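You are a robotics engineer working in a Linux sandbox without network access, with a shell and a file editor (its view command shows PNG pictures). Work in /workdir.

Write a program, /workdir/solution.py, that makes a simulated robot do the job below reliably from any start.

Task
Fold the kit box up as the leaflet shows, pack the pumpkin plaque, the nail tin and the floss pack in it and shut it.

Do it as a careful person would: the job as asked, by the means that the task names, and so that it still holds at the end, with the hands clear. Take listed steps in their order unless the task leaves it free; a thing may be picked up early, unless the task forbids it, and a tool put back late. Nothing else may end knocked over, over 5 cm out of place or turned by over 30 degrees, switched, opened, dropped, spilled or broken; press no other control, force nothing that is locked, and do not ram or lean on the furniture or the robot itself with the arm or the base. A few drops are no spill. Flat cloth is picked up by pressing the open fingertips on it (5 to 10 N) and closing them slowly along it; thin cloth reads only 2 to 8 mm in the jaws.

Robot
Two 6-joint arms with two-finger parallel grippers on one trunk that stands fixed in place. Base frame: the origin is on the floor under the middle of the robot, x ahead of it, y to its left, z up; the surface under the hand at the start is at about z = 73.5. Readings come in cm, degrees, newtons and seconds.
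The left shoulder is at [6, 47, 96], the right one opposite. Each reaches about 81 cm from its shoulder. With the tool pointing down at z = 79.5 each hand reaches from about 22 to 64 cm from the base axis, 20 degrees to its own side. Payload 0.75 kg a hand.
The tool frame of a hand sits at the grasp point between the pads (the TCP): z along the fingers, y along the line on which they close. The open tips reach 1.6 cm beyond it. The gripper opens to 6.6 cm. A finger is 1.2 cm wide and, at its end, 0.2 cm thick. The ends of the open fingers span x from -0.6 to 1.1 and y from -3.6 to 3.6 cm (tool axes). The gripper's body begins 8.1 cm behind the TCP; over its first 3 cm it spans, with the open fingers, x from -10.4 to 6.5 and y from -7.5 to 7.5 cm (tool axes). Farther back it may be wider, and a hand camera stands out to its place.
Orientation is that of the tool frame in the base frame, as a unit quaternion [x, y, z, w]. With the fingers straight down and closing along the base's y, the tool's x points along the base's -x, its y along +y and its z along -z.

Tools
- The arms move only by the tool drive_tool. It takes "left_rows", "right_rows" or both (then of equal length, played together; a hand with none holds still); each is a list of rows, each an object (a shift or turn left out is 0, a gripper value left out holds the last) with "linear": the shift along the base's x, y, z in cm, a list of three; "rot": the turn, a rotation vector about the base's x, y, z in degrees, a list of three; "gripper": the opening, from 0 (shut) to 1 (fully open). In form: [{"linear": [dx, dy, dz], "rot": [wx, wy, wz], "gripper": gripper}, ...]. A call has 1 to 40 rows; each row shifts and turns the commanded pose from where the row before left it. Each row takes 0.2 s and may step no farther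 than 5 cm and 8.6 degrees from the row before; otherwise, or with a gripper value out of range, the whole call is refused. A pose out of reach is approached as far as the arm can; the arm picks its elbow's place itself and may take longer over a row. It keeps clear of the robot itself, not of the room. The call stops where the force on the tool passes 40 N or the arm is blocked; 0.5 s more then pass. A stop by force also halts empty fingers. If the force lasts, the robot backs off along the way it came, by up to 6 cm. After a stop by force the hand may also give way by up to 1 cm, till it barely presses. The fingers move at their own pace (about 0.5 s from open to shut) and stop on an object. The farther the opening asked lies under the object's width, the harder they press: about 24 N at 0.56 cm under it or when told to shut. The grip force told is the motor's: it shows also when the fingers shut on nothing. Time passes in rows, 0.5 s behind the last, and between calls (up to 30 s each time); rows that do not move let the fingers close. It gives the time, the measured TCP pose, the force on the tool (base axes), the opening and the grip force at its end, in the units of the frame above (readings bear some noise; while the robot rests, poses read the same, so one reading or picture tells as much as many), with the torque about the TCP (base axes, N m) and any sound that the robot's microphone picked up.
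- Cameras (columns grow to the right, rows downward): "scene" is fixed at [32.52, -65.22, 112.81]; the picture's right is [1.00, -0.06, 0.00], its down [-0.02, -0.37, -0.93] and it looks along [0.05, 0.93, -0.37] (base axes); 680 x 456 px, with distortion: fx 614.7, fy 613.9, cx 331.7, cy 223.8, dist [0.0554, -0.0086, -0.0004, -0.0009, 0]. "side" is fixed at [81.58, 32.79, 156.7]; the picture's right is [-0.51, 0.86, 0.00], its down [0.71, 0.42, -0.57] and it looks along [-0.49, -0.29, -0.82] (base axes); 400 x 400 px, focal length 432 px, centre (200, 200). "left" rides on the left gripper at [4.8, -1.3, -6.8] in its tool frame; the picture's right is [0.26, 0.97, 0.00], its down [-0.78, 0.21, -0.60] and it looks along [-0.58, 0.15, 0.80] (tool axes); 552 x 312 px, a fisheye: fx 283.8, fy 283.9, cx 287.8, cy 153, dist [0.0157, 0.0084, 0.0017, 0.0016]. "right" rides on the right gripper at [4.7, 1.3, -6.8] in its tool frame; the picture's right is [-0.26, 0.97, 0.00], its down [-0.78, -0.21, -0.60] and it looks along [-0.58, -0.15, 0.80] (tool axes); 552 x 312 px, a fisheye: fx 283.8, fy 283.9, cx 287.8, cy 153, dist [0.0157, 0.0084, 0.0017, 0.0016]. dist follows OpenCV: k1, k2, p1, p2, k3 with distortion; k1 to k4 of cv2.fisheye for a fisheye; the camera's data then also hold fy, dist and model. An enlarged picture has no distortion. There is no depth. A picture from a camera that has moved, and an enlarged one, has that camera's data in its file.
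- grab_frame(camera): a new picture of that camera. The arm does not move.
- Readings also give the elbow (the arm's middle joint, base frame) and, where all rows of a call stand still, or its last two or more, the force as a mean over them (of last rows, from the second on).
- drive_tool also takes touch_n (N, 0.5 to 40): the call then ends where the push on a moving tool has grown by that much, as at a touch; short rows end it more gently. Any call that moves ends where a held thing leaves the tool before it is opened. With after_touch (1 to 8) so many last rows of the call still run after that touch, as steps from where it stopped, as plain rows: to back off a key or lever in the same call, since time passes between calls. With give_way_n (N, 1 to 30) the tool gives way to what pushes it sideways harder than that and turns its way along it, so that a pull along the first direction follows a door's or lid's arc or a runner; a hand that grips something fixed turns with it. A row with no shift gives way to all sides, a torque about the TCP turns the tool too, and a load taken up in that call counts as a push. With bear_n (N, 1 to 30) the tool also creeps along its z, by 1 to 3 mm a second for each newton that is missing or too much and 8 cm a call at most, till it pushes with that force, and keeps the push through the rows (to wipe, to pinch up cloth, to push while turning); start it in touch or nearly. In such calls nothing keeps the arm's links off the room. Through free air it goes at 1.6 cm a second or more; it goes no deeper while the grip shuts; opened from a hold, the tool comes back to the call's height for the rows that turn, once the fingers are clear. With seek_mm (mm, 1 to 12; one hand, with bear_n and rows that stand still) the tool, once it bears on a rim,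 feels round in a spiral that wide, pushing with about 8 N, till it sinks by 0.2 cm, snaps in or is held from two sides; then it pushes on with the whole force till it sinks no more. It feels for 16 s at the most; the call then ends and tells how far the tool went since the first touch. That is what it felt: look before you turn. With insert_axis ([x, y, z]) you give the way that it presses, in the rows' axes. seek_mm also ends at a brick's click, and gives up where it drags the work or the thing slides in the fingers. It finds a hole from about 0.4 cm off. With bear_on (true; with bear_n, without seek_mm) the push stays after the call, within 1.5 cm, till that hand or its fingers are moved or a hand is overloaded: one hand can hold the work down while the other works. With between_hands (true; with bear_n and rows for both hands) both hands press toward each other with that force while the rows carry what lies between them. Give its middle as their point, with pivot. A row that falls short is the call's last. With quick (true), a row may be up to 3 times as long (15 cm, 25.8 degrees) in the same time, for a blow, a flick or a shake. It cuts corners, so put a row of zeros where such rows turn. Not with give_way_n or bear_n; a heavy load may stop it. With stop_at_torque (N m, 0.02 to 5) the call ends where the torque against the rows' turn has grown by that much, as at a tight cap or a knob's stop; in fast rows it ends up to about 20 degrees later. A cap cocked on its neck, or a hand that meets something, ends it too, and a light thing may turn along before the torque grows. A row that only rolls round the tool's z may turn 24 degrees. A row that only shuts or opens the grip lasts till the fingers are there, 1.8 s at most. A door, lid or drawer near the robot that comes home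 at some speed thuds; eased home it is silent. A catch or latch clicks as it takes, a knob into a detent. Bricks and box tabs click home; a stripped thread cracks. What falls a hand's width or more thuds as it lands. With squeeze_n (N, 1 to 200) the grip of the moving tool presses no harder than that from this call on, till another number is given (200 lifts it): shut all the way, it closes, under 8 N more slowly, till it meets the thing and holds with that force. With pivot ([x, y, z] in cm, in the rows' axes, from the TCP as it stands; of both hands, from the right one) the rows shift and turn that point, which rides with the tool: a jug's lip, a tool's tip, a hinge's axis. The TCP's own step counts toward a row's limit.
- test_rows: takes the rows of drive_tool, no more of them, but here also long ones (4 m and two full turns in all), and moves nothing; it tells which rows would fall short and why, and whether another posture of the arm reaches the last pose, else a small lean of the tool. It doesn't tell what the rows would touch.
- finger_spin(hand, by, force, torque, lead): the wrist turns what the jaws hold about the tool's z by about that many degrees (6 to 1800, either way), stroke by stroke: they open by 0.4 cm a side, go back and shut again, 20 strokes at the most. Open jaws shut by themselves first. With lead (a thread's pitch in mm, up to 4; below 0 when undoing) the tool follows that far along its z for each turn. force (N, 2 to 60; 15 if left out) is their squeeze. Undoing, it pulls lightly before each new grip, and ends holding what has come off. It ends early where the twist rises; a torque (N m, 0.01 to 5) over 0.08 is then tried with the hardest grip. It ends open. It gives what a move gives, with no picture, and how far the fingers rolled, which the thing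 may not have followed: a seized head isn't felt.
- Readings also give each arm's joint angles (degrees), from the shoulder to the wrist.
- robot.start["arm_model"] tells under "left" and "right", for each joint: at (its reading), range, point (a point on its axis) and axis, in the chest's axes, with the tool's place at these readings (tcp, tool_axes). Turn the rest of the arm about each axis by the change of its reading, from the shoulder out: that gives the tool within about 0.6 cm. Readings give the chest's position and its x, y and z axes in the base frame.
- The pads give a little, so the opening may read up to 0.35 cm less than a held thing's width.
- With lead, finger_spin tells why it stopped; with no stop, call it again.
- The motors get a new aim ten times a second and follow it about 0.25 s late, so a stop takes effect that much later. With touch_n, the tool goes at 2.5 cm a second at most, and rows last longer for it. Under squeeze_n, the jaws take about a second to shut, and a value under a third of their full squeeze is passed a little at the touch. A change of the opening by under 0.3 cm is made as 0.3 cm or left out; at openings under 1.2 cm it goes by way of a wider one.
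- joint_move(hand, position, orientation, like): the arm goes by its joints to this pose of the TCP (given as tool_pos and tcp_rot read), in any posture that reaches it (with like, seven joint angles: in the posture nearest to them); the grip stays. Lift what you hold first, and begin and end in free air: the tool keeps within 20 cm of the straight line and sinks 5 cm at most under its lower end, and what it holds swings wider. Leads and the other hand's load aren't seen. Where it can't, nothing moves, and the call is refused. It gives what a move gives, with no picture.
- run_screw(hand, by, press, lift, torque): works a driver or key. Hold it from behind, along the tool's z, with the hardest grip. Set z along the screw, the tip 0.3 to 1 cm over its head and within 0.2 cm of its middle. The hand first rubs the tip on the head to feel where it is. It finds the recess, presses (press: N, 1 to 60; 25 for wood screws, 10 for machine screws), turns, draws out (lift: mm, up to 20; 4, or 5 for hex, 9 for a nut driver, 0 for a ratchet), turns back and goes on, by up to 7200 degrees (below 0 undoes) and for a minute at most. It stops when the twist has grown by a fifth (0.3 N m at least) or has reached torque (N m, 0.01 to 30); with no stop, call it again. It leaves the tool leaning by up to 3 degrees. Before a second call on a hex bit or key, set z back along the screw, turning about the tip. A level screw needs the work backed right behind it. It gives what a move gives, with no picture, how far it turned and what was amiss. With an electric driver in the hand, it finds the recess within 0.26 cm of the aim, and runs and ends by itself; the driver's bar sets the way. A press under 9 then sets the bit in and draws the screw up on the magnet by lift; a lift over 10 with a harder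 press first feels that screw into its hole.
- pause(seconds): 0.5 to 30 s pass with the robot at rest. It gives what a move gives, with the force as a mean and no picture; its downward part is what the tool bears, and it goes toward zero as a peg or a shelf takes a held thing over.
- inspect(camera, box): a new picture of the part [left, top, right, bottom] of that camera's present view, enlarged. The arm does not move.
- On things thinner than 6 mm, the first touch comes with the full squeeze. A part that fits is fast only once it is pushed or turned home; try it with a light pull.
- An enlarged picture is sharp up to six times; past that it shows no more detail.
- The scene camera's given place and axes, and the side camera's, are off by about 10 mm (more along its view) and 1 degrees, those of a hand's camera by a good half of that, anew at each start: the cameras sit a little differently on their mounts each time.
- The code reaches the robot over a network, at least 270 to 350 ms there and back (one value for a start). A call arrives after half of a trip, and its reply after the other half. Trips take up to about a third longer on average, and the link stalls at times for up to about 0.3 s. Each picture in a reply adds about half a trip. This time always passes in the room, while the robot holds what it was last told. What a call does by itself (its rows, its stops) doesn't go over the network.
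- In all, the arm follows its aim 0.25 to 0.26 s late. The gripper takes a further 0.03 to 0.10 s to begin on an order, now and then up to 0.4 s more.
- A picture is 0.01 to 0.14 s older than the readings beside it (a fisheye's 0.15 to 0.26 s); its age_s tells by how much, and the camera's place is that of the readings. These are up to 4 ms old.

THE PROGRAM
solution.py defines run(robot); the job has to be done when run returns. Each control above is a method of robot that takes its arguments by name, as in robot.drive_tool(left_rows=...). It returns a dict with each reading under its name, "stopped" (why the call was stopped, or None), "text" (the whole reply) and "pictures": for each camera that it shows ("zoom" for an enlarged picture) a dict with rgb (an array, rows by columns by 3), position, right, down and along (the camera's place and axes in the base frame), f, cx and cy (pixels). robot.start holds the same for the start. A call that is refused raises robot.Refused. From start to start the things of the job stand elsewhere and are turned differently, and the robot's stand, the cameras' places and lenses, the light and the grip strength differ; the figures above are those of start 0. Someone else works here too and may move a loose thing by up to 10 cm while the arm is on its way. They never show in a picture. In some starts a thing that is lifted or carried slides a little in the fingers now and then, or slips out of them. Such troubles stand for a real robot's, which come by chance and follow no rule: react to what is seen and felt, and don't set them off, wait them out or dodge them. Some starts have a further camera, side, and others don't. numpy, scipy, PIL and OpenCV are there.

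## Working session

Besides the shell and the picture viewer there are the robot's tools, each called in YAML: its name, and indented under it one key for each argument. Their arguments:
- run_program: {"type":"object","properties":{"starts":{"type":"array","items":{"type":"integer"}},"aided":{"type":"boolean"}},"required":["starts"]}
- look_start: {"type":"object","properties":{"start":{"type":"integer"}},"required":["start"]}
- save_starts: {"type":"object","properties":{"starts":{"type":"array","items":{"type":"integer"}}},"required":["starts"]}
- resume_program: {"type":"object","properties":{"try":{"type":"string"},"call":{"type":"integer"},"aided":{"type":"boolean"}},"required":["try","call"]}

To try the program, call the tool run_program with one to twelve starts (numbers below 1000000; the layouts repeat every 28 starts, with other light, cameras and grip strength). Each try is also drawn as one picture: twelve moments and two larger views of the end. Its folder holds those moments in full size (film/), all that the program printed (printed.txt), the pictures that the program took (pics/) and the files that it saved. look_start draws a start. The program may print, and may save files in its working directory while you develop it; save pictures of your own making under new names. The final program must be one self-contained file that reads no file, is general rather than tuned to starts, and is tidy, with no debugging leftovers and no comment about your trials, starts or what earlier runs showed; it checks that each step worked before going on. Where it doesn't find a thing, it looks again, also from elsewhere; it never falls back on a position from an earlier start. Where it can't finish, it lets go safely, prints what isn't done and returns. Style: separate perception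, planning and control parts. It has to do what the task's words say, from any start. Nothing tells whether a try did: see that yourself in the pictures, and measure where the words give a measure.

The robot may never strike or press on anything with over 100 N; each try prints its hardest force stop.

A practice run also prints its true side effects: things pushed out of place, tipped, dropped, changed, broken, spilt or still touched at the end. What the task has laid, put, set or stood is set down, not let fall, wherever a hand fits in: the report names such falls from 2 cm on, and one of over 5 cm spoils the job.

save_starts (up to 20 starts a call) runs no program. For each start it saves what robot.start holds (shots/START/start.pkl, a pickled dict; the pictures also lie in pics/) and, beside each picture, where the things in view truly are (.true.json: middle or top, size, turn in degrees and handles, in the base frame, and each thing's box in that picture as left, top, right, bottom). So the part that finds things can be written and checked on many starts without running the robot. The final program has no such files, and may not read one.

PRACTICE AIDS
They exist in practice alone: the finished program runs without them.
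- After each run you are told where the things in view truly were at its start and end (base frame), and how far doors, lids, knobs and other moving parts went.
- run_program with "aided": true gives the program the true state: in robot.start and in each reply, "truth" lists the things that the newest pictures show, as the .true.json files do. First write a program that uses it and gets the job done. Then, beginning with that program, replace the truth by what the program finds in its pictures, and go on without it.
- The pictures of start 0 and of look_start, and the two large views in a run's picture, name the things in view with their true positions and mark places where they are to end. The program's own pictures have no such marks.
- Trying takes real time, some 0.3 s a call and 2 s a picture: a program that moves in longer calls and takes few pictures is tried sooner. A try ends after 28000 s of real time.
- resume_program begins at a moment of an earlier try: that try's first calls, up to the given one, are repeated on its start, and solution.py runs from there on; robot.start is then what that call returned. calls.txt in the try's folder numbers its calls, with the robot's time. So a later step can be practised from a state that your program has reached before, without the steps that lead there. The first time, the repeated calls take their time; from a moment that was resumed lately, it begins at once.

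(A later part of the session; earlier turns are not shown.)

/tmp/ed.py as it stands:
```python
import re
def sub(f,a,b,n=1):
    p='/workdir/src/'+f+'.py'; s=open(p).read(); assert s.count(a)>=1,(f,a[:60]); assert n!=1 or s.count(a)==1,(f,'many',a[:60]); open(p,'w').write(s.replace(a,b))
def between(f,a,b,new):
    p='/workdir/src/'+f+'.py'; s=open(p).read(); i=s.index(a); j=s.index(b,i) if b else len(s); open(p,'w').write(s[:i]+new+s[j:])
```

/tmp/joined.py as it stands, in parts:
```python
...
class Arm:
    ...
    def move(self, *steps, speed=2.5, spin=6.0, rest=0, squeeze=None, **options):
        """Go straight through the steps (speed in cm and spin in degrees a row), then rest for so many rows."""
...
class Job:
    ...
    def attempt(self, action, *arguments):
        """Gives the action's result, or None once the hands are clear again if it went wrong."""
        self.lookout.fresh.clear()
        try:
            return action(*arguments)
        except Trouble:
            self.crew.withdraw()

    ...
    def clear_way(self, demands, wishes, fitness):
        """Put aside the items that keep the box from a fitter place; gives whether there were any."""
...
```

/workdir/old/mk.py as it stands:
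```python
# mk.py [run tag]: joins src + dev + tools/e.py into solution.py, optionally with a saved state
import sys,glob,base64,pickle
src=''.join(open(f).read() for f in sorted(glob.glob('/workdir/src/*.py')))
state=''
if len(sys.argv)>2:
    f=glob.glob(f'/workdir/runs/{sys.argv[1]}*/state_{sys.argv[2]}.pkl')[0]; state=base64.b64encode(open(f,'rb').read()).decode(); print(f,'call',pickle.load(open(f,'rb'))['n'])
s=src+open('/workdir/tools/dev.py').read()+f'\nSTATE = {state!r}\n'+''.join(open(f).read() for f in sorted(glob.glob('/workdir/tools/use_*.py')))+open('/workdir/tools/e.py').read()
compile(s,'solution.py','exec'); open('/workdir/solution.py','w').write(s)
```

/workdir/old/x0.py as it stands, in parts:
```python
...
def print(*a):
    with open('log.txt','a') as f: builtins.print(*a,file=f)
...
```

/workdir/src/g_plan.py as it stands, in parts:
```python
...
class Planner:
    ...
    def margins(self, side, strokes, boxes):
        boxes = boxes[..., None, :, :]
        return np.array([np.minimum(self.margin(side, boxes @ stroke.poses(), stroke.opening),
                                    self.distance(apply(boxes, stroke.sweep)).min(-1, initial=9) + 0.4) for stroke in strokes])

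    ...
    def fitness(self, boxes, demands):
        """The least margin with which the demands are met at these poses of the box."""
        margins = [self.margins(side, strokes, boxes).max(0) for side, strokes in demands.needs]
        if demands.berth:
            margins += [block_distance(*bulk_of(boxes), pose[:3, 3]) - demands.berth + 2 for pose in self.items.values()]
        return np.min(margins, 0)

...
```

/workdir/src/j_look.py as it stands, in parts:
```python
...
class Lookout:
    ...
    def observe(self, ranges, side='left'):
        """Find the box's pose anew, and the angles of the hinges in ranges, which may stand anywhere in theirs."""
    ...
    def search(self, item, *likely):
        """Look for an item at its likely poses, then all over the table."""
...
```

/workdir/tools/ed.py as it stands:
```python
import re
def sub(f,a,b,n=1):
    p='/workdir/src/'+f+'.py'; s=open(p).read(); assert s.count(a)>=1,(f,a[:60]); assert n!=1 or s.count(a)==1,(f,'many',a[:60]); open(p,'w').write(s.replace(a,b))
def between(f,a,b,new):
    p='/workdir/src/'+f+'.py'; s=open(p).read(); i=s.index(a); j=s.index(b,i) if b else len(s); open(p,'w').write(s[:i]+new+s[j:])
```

```bash
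cd /workdir && for d in runs/09[01]_*; do echo -n "${d#runs/} "; grep TRACE $d/log.txt | grep -o " m-\?[0-9.]*" | tr -d '\n'; echo -n " | "; grep " haul " $d/log.txt | awk '{printf "%s%s ", substr($5,1,1), $6}'; echo; done; grep -E "place|haul" runs/090_start15/log.txt | cut -c1-150
```

```text
090_start0  m2.7 m2.7 m2.7 m2.5 m2.5 m2.3 m2.1 m2.2 m2.1 | 
090_start1  m2.4 m1.2 m3.8 m3.6 m2.9 | l2.0 l2.0 l2.0 l2.5 r1.9 r1.9 l2.5 r2.4 l2.5 
090_start12  m2.8 m1.4 m3.5 m4.6 m2.9 | r-0.2 r2.2 l2.5 l2.5 r1.5 l2.5 r2.4 l2.5 l2.5 l2.5 l2.5 
090_start15  m0.3 m2.1 m0.1 m-0.2 m4.3 | l-0.2 l0.6 l-2.3 l-2.5 l-2.5 l0.5 r1.4 l1.6 r1.7 r-1.5 r-0.9 r-1.1 r-1.0 l2.5 
090_start2  m1.7 m1.9 m1.2 m2.1 m4.3 | r1.9 l0.9 l2.5 l2.5 l1.3 r2.0 r2.0 l2.0 
090_start3  | 
090_start4  m2.4 m2.9 m2.8 m2.6 m2.4 | r0.3 l0.9 r2.4 l2.5 r2.2 l2.4 r2.3 l2.5 
090_start5  m2.0 m1.5 m3.0 m4.5 m2.7 | r1.9 l2.5 l2.0 l1.7 l2.5 r2.4 l2.3 
090_start6  m1.7 m2.6 m3.2 | l-0.7 l2.1 r2.0 r2.2 r2.5 r2.5 r2.5 r2.5 r2.5 r2.5 r2.5 r2.5 r2.5 
090_start7  m2.5 m1.3 m3.5 m3.6 m3.1 | r1.9 r2.2 l2.5 l2.5 l2.5 l2.5 r2.5 l2.5 r2.4 l2.5 
090_start8  m2.8 m2.2 m3.3 m3.5 m3.6 | l1.0 l1.0 l2.2 r1.2 l2.2 l2.3 r1.7 l2.5 l2.5 l2.5 l2.5 l2.5 l2.5 
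090_start9  m2.4 m2.3 m2.5 m3.4 m2.4 | r1.5 r1.5 l2.5 r2.5 l2.4 r2.2 l2.2 
091_start10  m1.2 m2.0 m4.1 m5.7 m2.9 | r1.8 l2.5 l1.7 l0.3 l2.5 
091_start11  m2.3 m1.7 m3.2 m3.3 m3.7 | r2.3 l2.5 l2.5 r2.4 l2.5 r2.4 l2.5 
091_start13  m-3.6 m-3.6 m-3.6 m-3.6 | 
091_start14  m3.3 m1.6 m2.9 m4.0 m3.2 | r2.0 l2.4 r-1.4 l2.5 r2.2 l2.3 
091_start16  m2.3 m2.4 m2.5 m2.7 m2.9 | r1.3 r2.0 l2.5 r0.3 l2.5 r2.2 l2.2 
091_start17  m2.9 m1.8 m1.8 m1.9 m2.7 | r2.3 l2.5 r2.0 l2.5 l1.7 l-0.7 l2.5 
091_start18  m2.3 m3.1 m3.7 m3.3 m2.9 m5.4 m3.7 m3.5 m5.2 m2.4 m3.4 m2.4 m2.7 | r0.1 r-0.8 l2.1 r2.0 l2.5 r2.4 l2.4 
091_start19  m3.2 m2.3 m3.3 m3.4 m3.0 | r2.3 l2.5 r2.4 l2.5 l2.5 r0.6 l2.5 
091_start20  m1.8 m2.6 | r2.0 l2.5 r2.0 l1.8 l1.8 l0.8 l1.7 l1.7 l1.4 l1.6 l2.1 l2.3 
091_start21  m2.5 m2.4 m2.1 m3.7 m4.0 m3.6 | r2.2 r2.3 l2.5 r2.1 l2.5 r2.3 l2.5 
091_start22  m2.5 m1.2 m4.9 m4.1 m2.9 | r2.2 l2.5 l1.2 l0.9 l1.0 
091_start23  m2.2 m2.3 m2.5 m3.8 m2.3 | r1.1 l2.4 l0.3 l2.5 r2.0 r1.9 l2.0 
190 place [32.9 15.1 70.7] -> [31.4 13.1 78.7] 0.5 -> 2.1 2.1
273 place [32.0 14.0 78.9] -> [41.0 14.0 78.9] -3.1 -> 4.9 2.4
410 place [43.0 12.5 77.3] -> [34.0 10.5 5.3] -5.0 -> 0.5 0.5
417 place [34.1 9.9 7.9] -> [34.1 11.9 7.9] -0.5 -> 0.2 0.2
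424 place [34.1 11.4 9.2] -> [34.1 11.4 9.2] 0.1 -> 0.1 0.1
442 place [34.7 12.1 12.5] -> [40.7 6.1 4.5] -0.3 -> 1.5 1.5
564 place [43.4 5.4 6.5] -> [43.4 5.4 38.5] -0.9 -> 3.8 3.0
605 place [42.3 3.9 41.2] -> [45.3 5.9 25.2] -2.4 -> 2.9 2.9
706 place [46.7 0.8 25.1] -> [36.2 10.8 25.1] -6.7 -> 6.0 5.5
713 haul pumpkin plaque left -0.2 w 5.3 lean 40.0 [58.8 7.3 8.0] -> [46.0 26.0 120.0]
715 haul pumpkin plaque left 0.6 w 5.3 lean 40.0 [61.6 6.1 -18.0] -> [46.0 26.0 120.0]
717 haul pumpkin plaque left -2.3 w 5.3 lean 40.0 [61.7 6.6 8.0] -> [46.0 28.0 120.0]
726 haul pumpkin plaque left -2.5 w 5.3 lean 40.0 [61.8 6.5 8.0] -> [46.0 28.0 120.0]
735 haul pumpkin plaque left -2.5 w 5.3 lean 40.0 [61.8 6.5 8.0] -> [46.0 28.0 120.0]
747 haul pumpkin plaque left 0.5 w 5.3 lean 0.0 [45.8 28.2 126.0] -> [34.6 13.3 114.9]
761 haul nail tin right 1.4 w 3.8 lean 0.0 [40.3 -10.8 43.0] -> [34.0 -4.0 90.0]
775 place [34.6 12.0 24.6] -> [34.6 18.0 16.6] 0.2 -> 5.6 4.2
782 haul nail tin left 1.6 w 3.8 lean 0.0 [33.9 -3.9 90.0] -> [32.8 14.3 105.7]
796 haul floss pack right 1.7 w 5.8 lean 28.0 [52.1 -4.6 -85.0] -> [42.0 4.0 -30.0]
799 haul floss pack right -1.5 w 3.4 lean 28.0 [53.8 -8.0 -67.0] -> [42.0 4.0 -120.0]
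804 haul floss pack right -0.9 w 3.4 lean 15.0 [53.7 -8.1 109.0] -> [40.0 2.0 30.0]
815 haul floss pack right -1.1 w 3.4 lean 15.0 [53.6 -8.1 111.0] -> [40.0 2.0 30.0]
826 haul floss pack right -1.0 w 3.4 lean 15.0 [53.7 -8.1 109.0] -> [40.0 2.0 30.0]
841 haul floss pack left 2.5 w 3.4 lean 0.0 [40.3 2.1 30.0] -> [37.8 15.7 105.7]
859 place [34.7 17.5 15.5] -> [37.7 3.5 -16.5] -1.8 -> 4.4 3.6
880 place [38.1 3.3 -16.1] -> [36.6 7.3 7.9] -9.9 -> -0.3 -0.3
887 place [36.4 6.8 6.1] -> [34.9 6.8 6.1] -1.2 -> -0.0 -0.0
894 place [35.4 6.9 5.9] -> [35.4 6.9 5.9] -0.7 -> -0.7 -0.7
```

```bash
cd /workdir && PYTHONPATH=tools python3 - <<'E'
from ed import *
between('k_job',"            if max(move.fitness, fitness) < 0","        if self.planner.fitness(self.lookout.box, demands) < -2.5",'''            if move.fitness > fitness + 0.4 and self.planner.margins('left', [move.stroke], np.eye(4)) > -0.3:
                self.attempt(self.crew.perform, move.stroke, np.eye(4))
                self.lookout.box = move.way[-1]
                self.observe({})
            elif fitness > -0.7 or berth or not self.clear_way(demands, wishes, fitness):
                break
''')
E
for p in 22:633 23:671 23:700 23:749 18:618 18:749 16:181 21:158; do s=${p%:*}; n=${p#*:}; echo "== $p"; awk -v n=$n '$1>=n-14 && $1<=n+14' runs/091_start$s/log.txt | grep -v "STOP\|WITHDRAW" | cut -c1-110; done; sed -n 626,637p runs/091_start22/calls.txt
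```

```text
== 22:633
624 scoop3 m2.8 lw=17/16 ^46 e [-0.0 0.2 -0.2] 0.97/279/15
638 hoist3 m1.5 lw=34/34 ^70 e [-0.0 0.1 0.3] 0.85/315/32
638 place [36.8 1.5 -23.1] -> [41.3 7.5 32.9] -4.5 -> 2.7 2.2
645 lead10 m4.7 e [-0.3 -0.2 -0.5] 0.70/198/99
== 23:671
664 press19 m2.5 rw=61/62 ^120 e [0.1 0.0 0.1] 0.81/280/31
676 press23 m2.5 rw=66/66 ^117 e [0.0 -0.1 0.3] 0.81/271/17
== 23:700
686 press22 m1.1 rw=64/66 ^108 e [0.1 -0.1 -0.0] 0.73/214/24
686 place [38.7 6.0 38.4] -> [40.2 8.0 30.4] -0.7 -> 2.4 2.5
693 lead4 m4.9 e [-0.1 -0.1 0.1] 0.75/304/99
705 press22 m2.4 rw=70/70 ^120 e [-0.2 -0.0 -0.3] 0.83/284/18
== 23:749
742 scoop3 m3.2 fl=32/26 ^58 e [0.1 -0.1 0.7] 0.93/311/25
754 press20 m2.9 fl=40/41 ^52 e [-0.2 0.2 -0.1] 0.70/329/15
== 18:618
611 scoop3 m4.2 rw=26/26 ^56 e [-0.2 0.0 -0.9] 0.81/280/25
623 hoist3 m4.4 rw=31/29 ^46 e [0.1 0.1 -0.1] 0.89/290/28 OFF to90/81
625 left lw=43/44 ^44 e [-0.1 0.1 -0.3] 0.80/340/35 OFF to90/81
== 18:749
744 hoist3 m2.2 fl=32/30 ^66 e [-0.2 0.0 -0.3] 0.79/430/22
754 press20 m2.8 fl=32/32 ^32 e [-0.1 -0.0 -0.3] 0.77/433/20
== 16:181
173 scoop3 m3.0 rs=12/12 ^39 e [0.0 -0.3 -0.0] 0.94/267/88
186 hoist3 m4.0 rs=19/20 ^46 e [-0.1 0.1 0.6] 0.98/323/63
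== 21:158
149 hoist3 m5.0 ls=25/26 ^58 e [-0.1 -0.1 0.1] 0.92/351/60
163 hoist3 m5.0 ls=37/36 ^74 e [-0.1 -0.1 -0.4] 0.95/371/76
626 1695.8 s drive_tool
627 1697.5 s drive_tool
628 1698.9 s drive_tool
629 1700.7 s drive_tool
630 1703.0 s drive_tool
631 1705.3 s drive_tool
632 1707.6 s drive_tool
633 1709.5 s drive_tool
634 1711.2 s drive_tool
635 1713.1 s drive_tool
636 1714.2 s joint_move
637 1719.7 s drive_tool
```

```bash
cd /workdir && cat > tools/seq.py <<'E'
# stroke sequences per hinge (true angles): python3 tools/seq.py GLOB HINGE...
import sys,glob,re
for d in sorted(glob.glob('runs/'+sys.argv[1]+'*')):
    L=open(d+'/log.txt').read().splitlines(); out=[]
    for h in sys.argv[2:]:
        s=[]; stop=''
        for l in L:
            if 'WITHDRAW' in l: stop='!'
            m=re.search(r'^\d+ (\w)\w+\d m(\S+) .*?\b'+h+r'=(-?\d+)/(\S+) \^(-?\d+)',l)
            if m: s.append(f"{stop}{m[1]}{m[4]}"+(f"({m[3]})" if m[4]=='?' or abs(int(m[3])-int(m[4]))>6 else ''))
            if re.search(r'^\d+ \w+\d m',l): stop=''
        out.append(h+':'+' '.join(s))
    print(d[5:].replace('_start','/'),' | '.join(out))
E
python3 tools/seq.py '09[01]' lw rw fl
```

```text
090/0 lw: | rw: | fl:
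090/1 lw:s22 h38 p67 p89 !p96 | rw:s21 h38 p68 p91 p97 | fl:s21 h32 p66
090/12 lw:s24 h40 p66 p91 p97 p99 | rw:s25 h40 p66 p89 p96 | fl:s28(35) p52
090/15 lw:s0 s24 h37 p65 p90 p95 | rw:s22 h32 p67 p87 p95 | fl:s24 h28 p55
090/2 lw:s28 h49 p67 p92 !p98 | rw:s26 h39 p67 !p67 !p68 p91 p97 | fl:s22 h35 p62
090/3 lw: | rw: | fl:
090/4 lw:s0 s24 h42 p64 p91 !p97 | rw:s20 h33 p60 p94 p98 | fl:s25 h46 p62
090/5 lw:s23 h41 p64 p93 p97 | rw:s19 h30 h53 p89 p95 | fl:s26 !p38 p65
090/6 lw:s23 h42 p66 p89 p96 | rw:s22 h32 p55 p89 p98 | fl:s27 h23 h39 p64
090/7 lw:!s0 s26 h40 p64 p89 !p95 | rw:s24 h35 p67 p89 p96 | fl:s27 p37 p63
090/8 lw:s2 s26 h44 p62 p91 !p97 | rw:s28 h40 p66 p91 p97 p100 | fl:s29 h49 p73
090/9 lw:s20 h34 p62 p87 p95 p97 | rw:s22 h36 p65 p65 p66 p68 p86 p95 | fl:s24 h40 p62
091/10 lw:s0 s26 h41 p64 p86 p95 !p97 | rw:s26 h43 p66 p80 p93 | fl:s26 h36 p64
091/11 lw:s26 h47 p67 p90 p97 | rw:s18 h31 p62 p93 p96 | fl:s24(16) h40 p63
091/13 lw: | rw: | fl:
091/14 lw:s27 h42 p65 p91 p97 p98 | rw:s24 h40 p62 p81 p94 | fl:s25 h49 p71
091/16 lw:s25 h44 p65 p90 p96 p98 | rw:s25 h38 p66 p83 p97 | fl:s20 h40 p63
091/17 lw:s28 h45 p75 p92 p98 | rw:s23 h40 p66 p92 p97 | fl:s28 p52 p73
091/18 lw:s0 s26 h44 p68 p88 p95 p97 | rw:s26 !h29 h49 p67 p87 p96 | fl:s24 h12 h30 !p32 p58
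091/19 lw:s26 h42 p65 p87 p94 | rw:s21 h36 p59 p90 p97 | fl:s29 p40 p65
091/20 lw:s1 s24 h38 p65 p89 p95 | rw:s19 h32 p65 p90 p97 | fl:s26 h56
091/21 lw:s20 h36 p64 p90 p96 !p99 | rw:s25 h40 p66 p90 p97 | fl:s26 h46 p67
091/22 lw:s0 s0 s16 !h34 p64 p89 p96 | rw:s21 h32 p71 p96 | fl:s25 h38 p63
091/23 lw:s18 h37 p66 p89 p96 | rw:s22 h35 p62 !p66 p66 !p70 p92 | fl:s26 !p41 p62
```

```bash
cd /workdir && python3 tools/seq.py '091' ls rs in; python3 tools/seq.py '091' lfe lbe rfe rbe
```

```text
091/10 ls:s21 h33 p61 p76 p83 p84 | rs:s16 h30 p60 p77 p83 p84 | in:s20 h32
091/11 ls:s21 h34 p61 p77 p82 p83 | rs:s21 h34 p62 p76 p81 p82 | in:s16 h29
091/13 ls:s10 h24 h34 p64 p79 p83 p84 | rs:s12 h26 h34 p64 p79 p84 p85 | in:s22
091/14 ls:s20 h33 p60 p76 p82 p85 p86 | rs:s21 h32 p61 p77 p83 p85 p86 | in:s21 h32
091/16 ls:s21 h33 p61 p75 p82 p83 | rs:s12 !h20 h32 p61 p77 p83 p83 | in:s0 s21 h34
091/17 ls:s20 h31 p58 p77 p83 p84 | rs:s12 h27 h37 p64 p80 p84 p85 | in:s20 h30
091/18 ls:s20 h32 p59 p76 p84 p84 | rs:s17 h29 h39 p62 p79 p84 p84 | in:s17 h28
091/19 ls:s21 h32 p60 p76 p82 p83 | rs:s15 h28 h37 p58 p75 p83 p85 p84 | in:s17 h31
091/20 ls:s19 h31 p61 p73 p82 p82 | rs:s14 h30 p60 p74 p82 p82 | in:s20 h32
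091/21 ls:s13 h26 !h36 p62 p78 p83 p84 | rs:s17 h31 p62 p77 p83 p84 | in:s20 h24 h34
091/22 ls:s11 h26 h34 p63 p75 p82 p83 | rs:s4 s24 h35 p63 p78 p82 p82 | in:s17 h30
091/23 ls:s14 h27 h38 p62 p78 p85 p85 | rs:s15 h29 p60 p77 p83 p82 | in:s22 h32
091/10 lfe:p24 p44 p78 p83 p94 | lbe:p17 p36 p77 p94 | rfe:p26 p42 p73 p88 | rbe:p22 p38 p75 p97
091/11 lfe:p23 p41 p76 p86 p95 | lbe:p17 p34 p72 p95 | rfe:p27 p43 p77 p92 | rbe:p21 p39 p78 p98
091/13 lfe:p29 p46 p80 p92 | lbe:p4 p26 p39 p76 | rfe:p20 p38 p76 p90 | rbe:p21 p39 p78
091/14 lfe:p24 p42 p76 p80 p94 | lbe:p18 p37 p77 p95 | rfe:p24 p40 p76 p91 | rbe:p19 p34 p75 p96
091/16 lfe:p25 p43 p78 p83 p94 | lbe:p21 p38 p76 p95 | rfe:p25 p42 p74 p90 | rbe:p22 p38 p78 p98
091/17 lfe:p26 p44 p78 p91 | lbe:p19 p39 p76 p95 | rfe:p25 p41 p75 p89 | rbe:p19 p38 p77 p98
091/18 lfe:p24 p41 p76 p91 | lbe:p18 p37 p76 p96 | rfe:p27 p42 p74 p89 | rbe:p20 p30 p38 p80 p99
091/19 lfe:p27 p44 p79 p84 p94 | lbe:p26 p39 p76 p97 | rfe:p26 p44 p76 p91 | rbe:p20 p34 p77 p98
091/20 lfe:p26 p42 p77 p85 p95 | lbe:p21 p37 p74 p96 | rfe:p26 p42 p74 p89 | rbe:p23 p33 p74 p96
091/21 lfe:p26 p43 p76 p90 | lbe:p18 p36 p74 p95 | rfe:p24 p41 p76 p90 | rbe:p21 p38 p76 p95
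091/22 lfe:p23 p40 p77 p85 p94 | lbe:p19 p36 p75 p96 | rfe:p27 p45 p77 p92 | rbe:p22 p40 p77 p98
091/23 lfe:p24 p41 p78 p92 | lbe:p18 p35 p73 p96 | rfe:p23 p43 p77 p91 | rbe:p18 p38 p77 p98
```

```bash
cd /workdir && ls && wc -l src/*.py && cat src/k_job.py
```

```text
notes
old
pics
runs
shots
solution.py
src
start0
tools
    93 src/a_geom.py
   112 src/b_model.py
   105 src/b_robot.py
   127 src/c_view.py
   170 src/d_fit.py
    82 src/d_h_room.py
    59 src/d_items.py
    88 src/e_calib.py
   188 src/f_strokes.py
   196 src/f_strokes2.py
   203 src/g_plan.py
   151 src/h_ctrl.py
   205 src/i_crew.py
   124 src/j_look.py
   262 src/k_job.py
  2165 total


class Job:
    """The steps of the job. Each looks at what it has achieved, and is tried again until its aim is met."""

    def __init__(self, robot):
        link = Link(robot)
        self.arms = {side: Arm(link, side) for side in SIGN}
        self.planner = Planner(self.arms)
        self.crew = Crew(link, self.arms, self.planner)
        self.lookout = Lookout(self.crew)
        self.locked, self.packed, self.shut = False, [], False

    @property
    def angles(self):
        return self.lookout.angles

    def attempt(self, action, *arguments):
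        """Gives the action's result, or None once the hands are clear again if it went wrong."""
        self.lookout.fresh.clear()
        try:
            return action(*arguments)
        except Trouble:
            self.crew.withdraw()

    def observe(self, ranges, side='left'):
        try:
            self.lookout.observe(ranges, side)
        except Trouble:
            self.crew.withdraw()
            self.lookout.observe(ranges, side)

    def around(self, hinges, below, above):
        return {name: (max(self.angles[name] - below, -45 if name in EARS else -10), self.angles[name] + above) for name in hinges}

    def check(self, hinge):
        """Look at a hinge that may have moved, unless nothing has touched the box since the last look at it."""
        if (self.angles[hinge] > 20 or hinge in EARS) and hinge not in self.lookout.fresh:
            self.observe({**self.around(self.loose_side(hinge), 26, 10), **self.around([hinge], 48, 12)})

    def loose_side(self, hinge):
        return [PANELS[hinge].parent] if hinge in EARS and not self.locked else []

    def make_room(self, needs, wishes=(), berth=0, enough=0.7):
        """Move the box to where the hands can do what is needed, and it keeps so wide a berth of the items.

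        If it has to be moved, the wishes are met too as far as they can be.
        """
        demands, wishes = Demands(needs, berth), Demands(wishes or needs)
        for _ in range(5):
            fitness = self.planner.fitness(self.lookout.box, demands)
            if fitness > enough:
                return
            move = self.planner.moving(self.lookout.box, self.angles, demands, wishes)
            if move.fitness > fitness + 0.4 and self.planner.margins('left', [move.stroke], np.eye(4)) > -0.3:
                self.attempt(self.crew.perform, move.stroke, np.eye(4))
                self.lookout.box = move.way[-1]
                self.observe({})
            elif fitness > -0.7 or berth or not self.clear_way(demands, wishes, fitness):
                break
        if self.planner.fitness(self.lookout.box, demands) < -2.5 and not berth:
            raise Trouble('there is no room to work on the box')

    def clear_way(self, demands, wishes, fitness):
        """Put aside the items that keep the box from a fitter place; gives whether there were any."""
        bare = self.planner.without_items()
        move = bare.moving(self.lookout.box, self.angles, demands, wishes)
        claimed = bare.claimed(move, self.angles, demands)
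        items = [item for item, pose in self.planner.items.items()
                 if move.fitness > fitness + 0.8 and claimed.query(pose[:2, 3])[0] < ITEM_RADIUS]
        for item in items:
            self.attempt(self.haul, item, self.planner.relay(item, self.lookout.box, claimed))
        return bool(items)

    def choose(self, side, strokes):
        return self.planner.best(side, strokes, self.lookout.box)

    def sight_box(self):
        """The box's pose as each hand sees it."""
        self.observe({}, 'right')
        right = self.lookout.box
        self.observe({})
        return {'left': self.lookout.box, 'right': right}

    def strokes_for(self, hinge, **angles):
        return [folding_stroke(hinge, {**self.angles, **angles}, flip) for flip in FLIPS]

    def coming_strokes(self, hinge):
        kin = next((group for group in (SIDES, EARS) if hinge in group), [hinge])
        return [('left', self.strokes_for(name, **{name: angle}))
                for name in kin for angle in (0, 45, 70) if angle > self.angles[name] - 22]

    def bend(self, hinge, wanted, least, tries=8):
        """Fold a hinge stroke by stroke till it stays at the wanted angle, or gains no more beyond the least one."""
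        self.check(hinge)
        for _ in range(tries):
            before = self.angles[hinge]
            if before >= wanted:
                return
            self.make_room([('left', self.strokes_for(hinge))], wishes=self.coming_strokes(hinge))
            stroke = self.choose('left', self.strokes_for(hinge))
            self.attempt(self.crew.perform, stroke, self.lookout.box)
            ranges = self.around(self.loose_side(hinge), 26, 10)
            ranges[hinge] = (before - 16 if before > 6 else before - 8, max(before, stroke.outcome, 18) + 22)
            self.angles[hinge] = stroke.outcome
            self.observe(ranges)
            if least <= self.angles[hinge] < before + 2:
                return
        if self.angles[hinge] < least:
            raise Trouble(f'the {hinge} does not stay folded')

    def front_needs(self):
        creased = {**self.angles, 'front': 32, 'inner': 45} if self.angles['front'] < 22 else self.angles
        needs = [('left', [pinning()]), ('left', [pushing_inner_wall()]),
                 ('right', [raising_front(creased, flip) for flip in FLIPS])]
        return needs + [('right', [creasing_front(self.angles, flip) for flip in FLIPS])] * (creased is not self.angles)

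    def work_front(self, action):
        needs = self.front_needs()
        self.make_room(needs, enough=1.0)
        boxes = self.sight_box()
        return self.attempt(action, self.choose(*needs[-1]), boxes)

    def lock_front(self):
        for tries_left in (3, 2, 1, 0):
            if self.angles['front'] >= 22:
                break
            if not tries_left:
                raise Trouble('the front wall does not take its crease')
            self.work_front(self.crew.crease_front)
            self.angles.update(front=32, inner=45)
            self.observe({'front': (0, 56), 'inner': (10, 66)})
        if self.work_front(self.crew.lock_front):
            self.angles.update(front=90, top=90, inner=90, **dict.fromkeys(SIDES + FRONT_EARS, 90))
            self.observe(self.around(['front'], 60, 4))
            self.locked = self.angles['front'] > 82
        if self.locked:
            self.angles['front'] = 90
            self.lookout.fixed.update(['front', 'top', 'inner'], SIDES, FRONT_EARS)
        else:
            self.angles.update(front=45, top=0, inner=55)
            self.observe({'front': (0, 94), 'inner': (20, 140)})

    def fold_tray(self):
        for side in sorted(SIDES, key=lambda side: -self.planner.margins('left', self.strokes_for(side), self.lookout.box).max()):
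            self.bend(side, 80, 70)
        self.bend('inner', 23, 16)
        for _ in range(4):
            for ear in EARS:
                side = PANELS[ear].parent
                self.bend(side, 66 if has_folded_ear(side, self.angles) else 78, 50, 3)
                self.bend(ear, 55, 50)
            for ear in FRONT_EARS:
                self.bend(ear, 86, 78)
            for side in SIDES:
                self.bend(side, 80, 60, 3)
            self.lock_front()
            if self.locked:
                return
        raise Trouble('the front wall does not lock')

    def fold_lid(self):
        for ear in BACK_EARS * (not self.packed):
            self.bend(ear, 86, 80)
        for wanted, least in ((30, 30), (89, 85)):
            for wing in WINGS:
                self.bend(wing, wanted, least)
        self.bend('flap', 52, 44)

    def ready_lid(self):
        """Folding one part may push another one back: go over them all till none needs a stroke."""
        for _ in range(3):
            self.fold_lid()
            if self.lookout.fresh.issuperset(WINGS):
                return

    def pack(self, item):
        for _ in range(12):
            if room_inside(item, inv(self.lookout.box) @ self.planner.items[item]) < -2:
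                self.make_room([('left', setting_down(item))], wishes=[('left', setting_down(other)) for other in ITEMS], berth=8)
            set_down = self.attempt(self.haul, item, self.planner.haul(item, self.lookout.box))
            pose = inv(self.lookout.box) @ self.planner.items[item]
            if set_down and room_inside(item, pose) > 0 and norm((pose - item.slot)[:2, 3]) < 0.9:
                self.packed.append(item)
                del self.planner.items[item]
                return
        raise Trouble(f'the {item.name} does not get into the box')

    def haul(self, item, haul):
        """Carry an item, if it still lies where the haul was planned for; gives whether it was set down."""
        slot = inv(self.lookout.box) @ haul.goal
        if room_inside(item, slot) > -2:
            self.observe({}, haul.side)
            haul = haul._replace(goal=self.lookout.box @ slot)
        if self.lookout.confirm(item, haul):
            source = self.planner.items[item]
            set_down = self.attempt(self.crew.carry, haul, source)
            self.planner.items[item] = self.lookout.search(item, *(haul.goal, source)[::1 if set_down else -1])
            return set_down

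    def lid_needs(self, back, lid):
        return [('left', [lowering_lid(back, lid, flip) for flip in FLIPS]),
                ('right', [guiding_flap(self.angles['flap'], flip) for flip in FLIPS])]

    def lift_lid(self):
        lifting = ('left', [lifting_lid(wing, self.angles, flip, tilt) for wing in WINGS for flip in FLIPS for tilt in (38, 24, 50)])
        lowering, guiding = self.lid_needs(38, 0)
        self.make_room([lifting, lowering, guiding], enough=1.0)
        boxes = self.sight_box()
        self.attempt(self.crew.lift_lid, self.choose(*lifting), self.choose(*guiding), boxes)
        self.angles.update(back=38, lid=0)
        self.observe({'back': (0, 70), 'lid': (-30, 20)})

    def lower_lid(self):
        boxes = self.sight_box()
        lowering, guiding = self.lid_needs(self.angles['back'], self.angles['lid'])
        self.attempt(self.crew.shut_lid, self.choose(*lowering), self.choose(*guiding), boxes)
        self.angles.update(back=90, lid=90)
        self.observe({'back': (20, 94), 'lid': (-45, 98)})
        if self.angles['back'] > 75:
            self.angles['back'] = 88
            self.observe({'lid': (40, 98)})
            self.shut = self.angles['lid'] > 85

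    def shut_lid(self):
        for _ in range(8):
            low = self.angles['back'] + self.angles['lid'] < 26 or self.angles['lid'] < -16
            (self.lift_lid if low else self.lower_lid)()
            if self.shut:
                return
        raise Trouble('the lid does not stay shut')

    def set_up(self):
        for arm in self.arms.values():
            arm.resync()
        self.lookout.set_up()

    def work(self):
        if not self.locked:
            self.fold_tray()
        self.fold_lid()
        for item in ITEMS:
            if item not in self.packed:
                self.pack(item)
        self.ready_lid()
        self.shut_lid()

    def left_undone(self):
        return (['folding the box'] * (not self.locked) + [f'packing the {item.name}' for item in ITEMS
                                                           if item not in self.packed] + ['shutting it'] * (not self.shut))


def run(robot):
    job = Job(robot)
    try:
        job.set_up()
        job.work()
    except Trouble as trouble:
        job.crew.withdraw()
        print(f'Stopped: {trouble}. Not done: {", ".join(job.left_undone())}.')
    for side in SIGN:
        job.attempt(job.crew.park, side)
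```

```bash
cd /workdir && cat tools/mk.py && cat tools/dry.py && ls runs | tail -30
```

```text
# mk.py [run call]...: joins src + dev + tools/e.py into solution.py, optionally with the states saved at those calls; mk.py final: src only
import sys,glob,base64,pickle,zlib
src=''.join(open(f).read() for f in sorted(glob.glob('/workdir/src/*.py')))
states=[]
for run,call in zip(sys.argv[1::2],sys.argv[2::2]):
    f=(glob.glob(f'/workdir/runs/{run}/states.pkl') or glob.glob(f'/workdir/runs/{run}*/states.pkl'))[0]; found=[]
    with open(f,'rb') as h:
        while h.peek(1): found.append(pickle.load(h))
    states.append([s for s in found if s['n']<=int(call)][-1]); print(f.split('/')[-2],'call',states[-1]['n'])
state=base64.b64encode(zlib.compress(pickle.dumps(states))).decode() if states else ''
s=src if sys.argv[1:]==['final'] else src+open('/workdir/tools/dev.py').read()+f'\nSTATE = {state!r}\n'+open('/workdir/tools/e.py').read()
compile(s,'solution.py','exec'); open('/workdir/solution.py','w').write(s)
# dry run of the planning on the rooms saved in runs: tools/py tools/dry.py START...
import os
def first_state(n):
    run=sorted(glob.glob(f'runs/09[01]_start{n}')+glob.glob(f'runs/09[2-9]_start{n}'))[0]; st=pickle.load(open(run+'/states.pkl','rb')); P=planner_of(st)
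    if run[5:8] in('090','091'): P.room=Room(with_leaning_leaflet(np.array(P.room.heights)))
    return P,st['box']
def dry(name,P,box):
    job=Job.__new__(Job); job.arms=P.arms; job.planner=P; job.locked=False; job.packed=[]; job.shut=False; out=[name]; at=lambda: str(place_of(job.lookout.box).round().astype(int).tolist()).replace(' ','')
    class C:
        floor=TABLE+8
        def withdraw(s): out.append('WITHDRAW')
        def perform(s,st,base):
            m=P.margins('left',[st],base)[0]; rt=P.route('left',base@st.entry[0].pose,s.floor); P.arms['left'].q=P.arms['left'].calibration.readings(base@st.work[-1].pose@frame(origin=-7*Z))
            r=P.margin('left',np.array(rt[1:]),least_bend=0) if len(rt)>1 else 9
            if st.kind in('lead','slide'): out.append(f"{at()}{st.kind[0]}{m:.1f}")
            elif m<.6: out.append(f'!{st.kind}{m:.1f}')
            if r<-.5: out.append(f'route{r:.1f}')
        def crease_front(s,b,boxes): out.append(f"CREASE {P.margins('left',[pinning()],boxes['left'])[0]:.1f} {P.margins('right',[b],boxes['left'])[0]:.1f}")
        def lock_front(s,b,boxes): out.append(f"FRONT {P.margins('left',[pushing_inner_wall()],boxes['left'])[0]:.1f} {P.margins('right',[b],boxes['left'])[0]:.1f}"); return True
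        def lift_lid(s,a,c,boxes): out.append(f"LID {P.margins('left',[a],boxes['left'])[0]:.1f} {P.margins('right',[c],boxes['left'])[0]:.1f}")
        shut_lid=lift_lid
        def carry(s,haul,source): out.append(f'{haul.side[0].upper()}{haul.margin:.1f}>{place_of(haul.goal)[:2].round().astype(int)}'); return True
    job.crew=C(); L=job.lookout=Lookout.__new__(Lookout); L.box=box; L.angles=dict(FLAT); L.fresh=set(); L.fixed=set(); L.observe=lambda ranges,*a:L.fresh.update(ranges); L.confirm=lambda *a:True; L.search=lambda item,a,b:a
    t=time.time()
    try: job.work()
    except Trouble as e: out.append(repr(e))
    print(*out,at(),round(time.time()-t),flush=True)
from multiprocessing import Pool
def one(n): dry(n,*first_state(n))
todo=sys.argv[2:]
for k in range(2):
    if os.fork()==0:
        for n in todo[k::2]: one(n)
        os._exit(0)
os.wait(); os.wait()
085_start24
085_start6
086_start11
087_start10
088_start11
089_start10
090_start0
090_start1
090_start12
090_start15
090_start2
090_start3
090_start4
090_start5
090_start6
090_start7
090_start8
090_start9
091_start10
091_start11
091_start13
091_start14
091_start16
091_start17
091_start18
091_start19
091_start20
091_start21
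091_start22
091_start23
```

```bash
cd /workdir && sed -i 's/def bend(self, hinge, wanted, least, tries=8)/def bend(self, hinge, wanted, least, tries=12)/' src/k_job.py && OMP_NUM_THREADS=1 tools/py tools/dry.py 13 15
```

```text
13 [32,23,54]l2.2 [36,25,62]l6.0 [32,17,78]l5.8 [39,17,78]l3.7 L2.2>[50 22] L0.9>[58 26] [36,15,30]l3.2 CREASE 1.3 0.4 FRONT 1.2 1.6 [33,9,-2]l1.5 [44,7,22]l3.7 L1.8>[50 12] L2.5>[34  8] L2.5>[34  1] L0.9>[38  3] [35,5,22]l1.5 LID 1.4 2.8 LID 1.4 2.8 [33,3,-2] 79
15 [33,15,73]l3.7 [41,13,81]l0.8 CREASE 0.3 -0.0 [35,11,9]l0.8 FRONT 1.1 2.3 [41,7,9]l3.5 [41,3,33]l3.6 [39,3,-7]l4.6 [39,3,25]l4.6 [39,1,1]l0.9 L0.9>[50 12] L2.5>[33 12] R1.1>[31  6] R0.6>[34 -4] [33,9,1]l0.9 L1.4>[36 15] [33,17,17]l1.3 LID 1.8 3.0 LID 1.3 3.0 [36,5,1] 82
```

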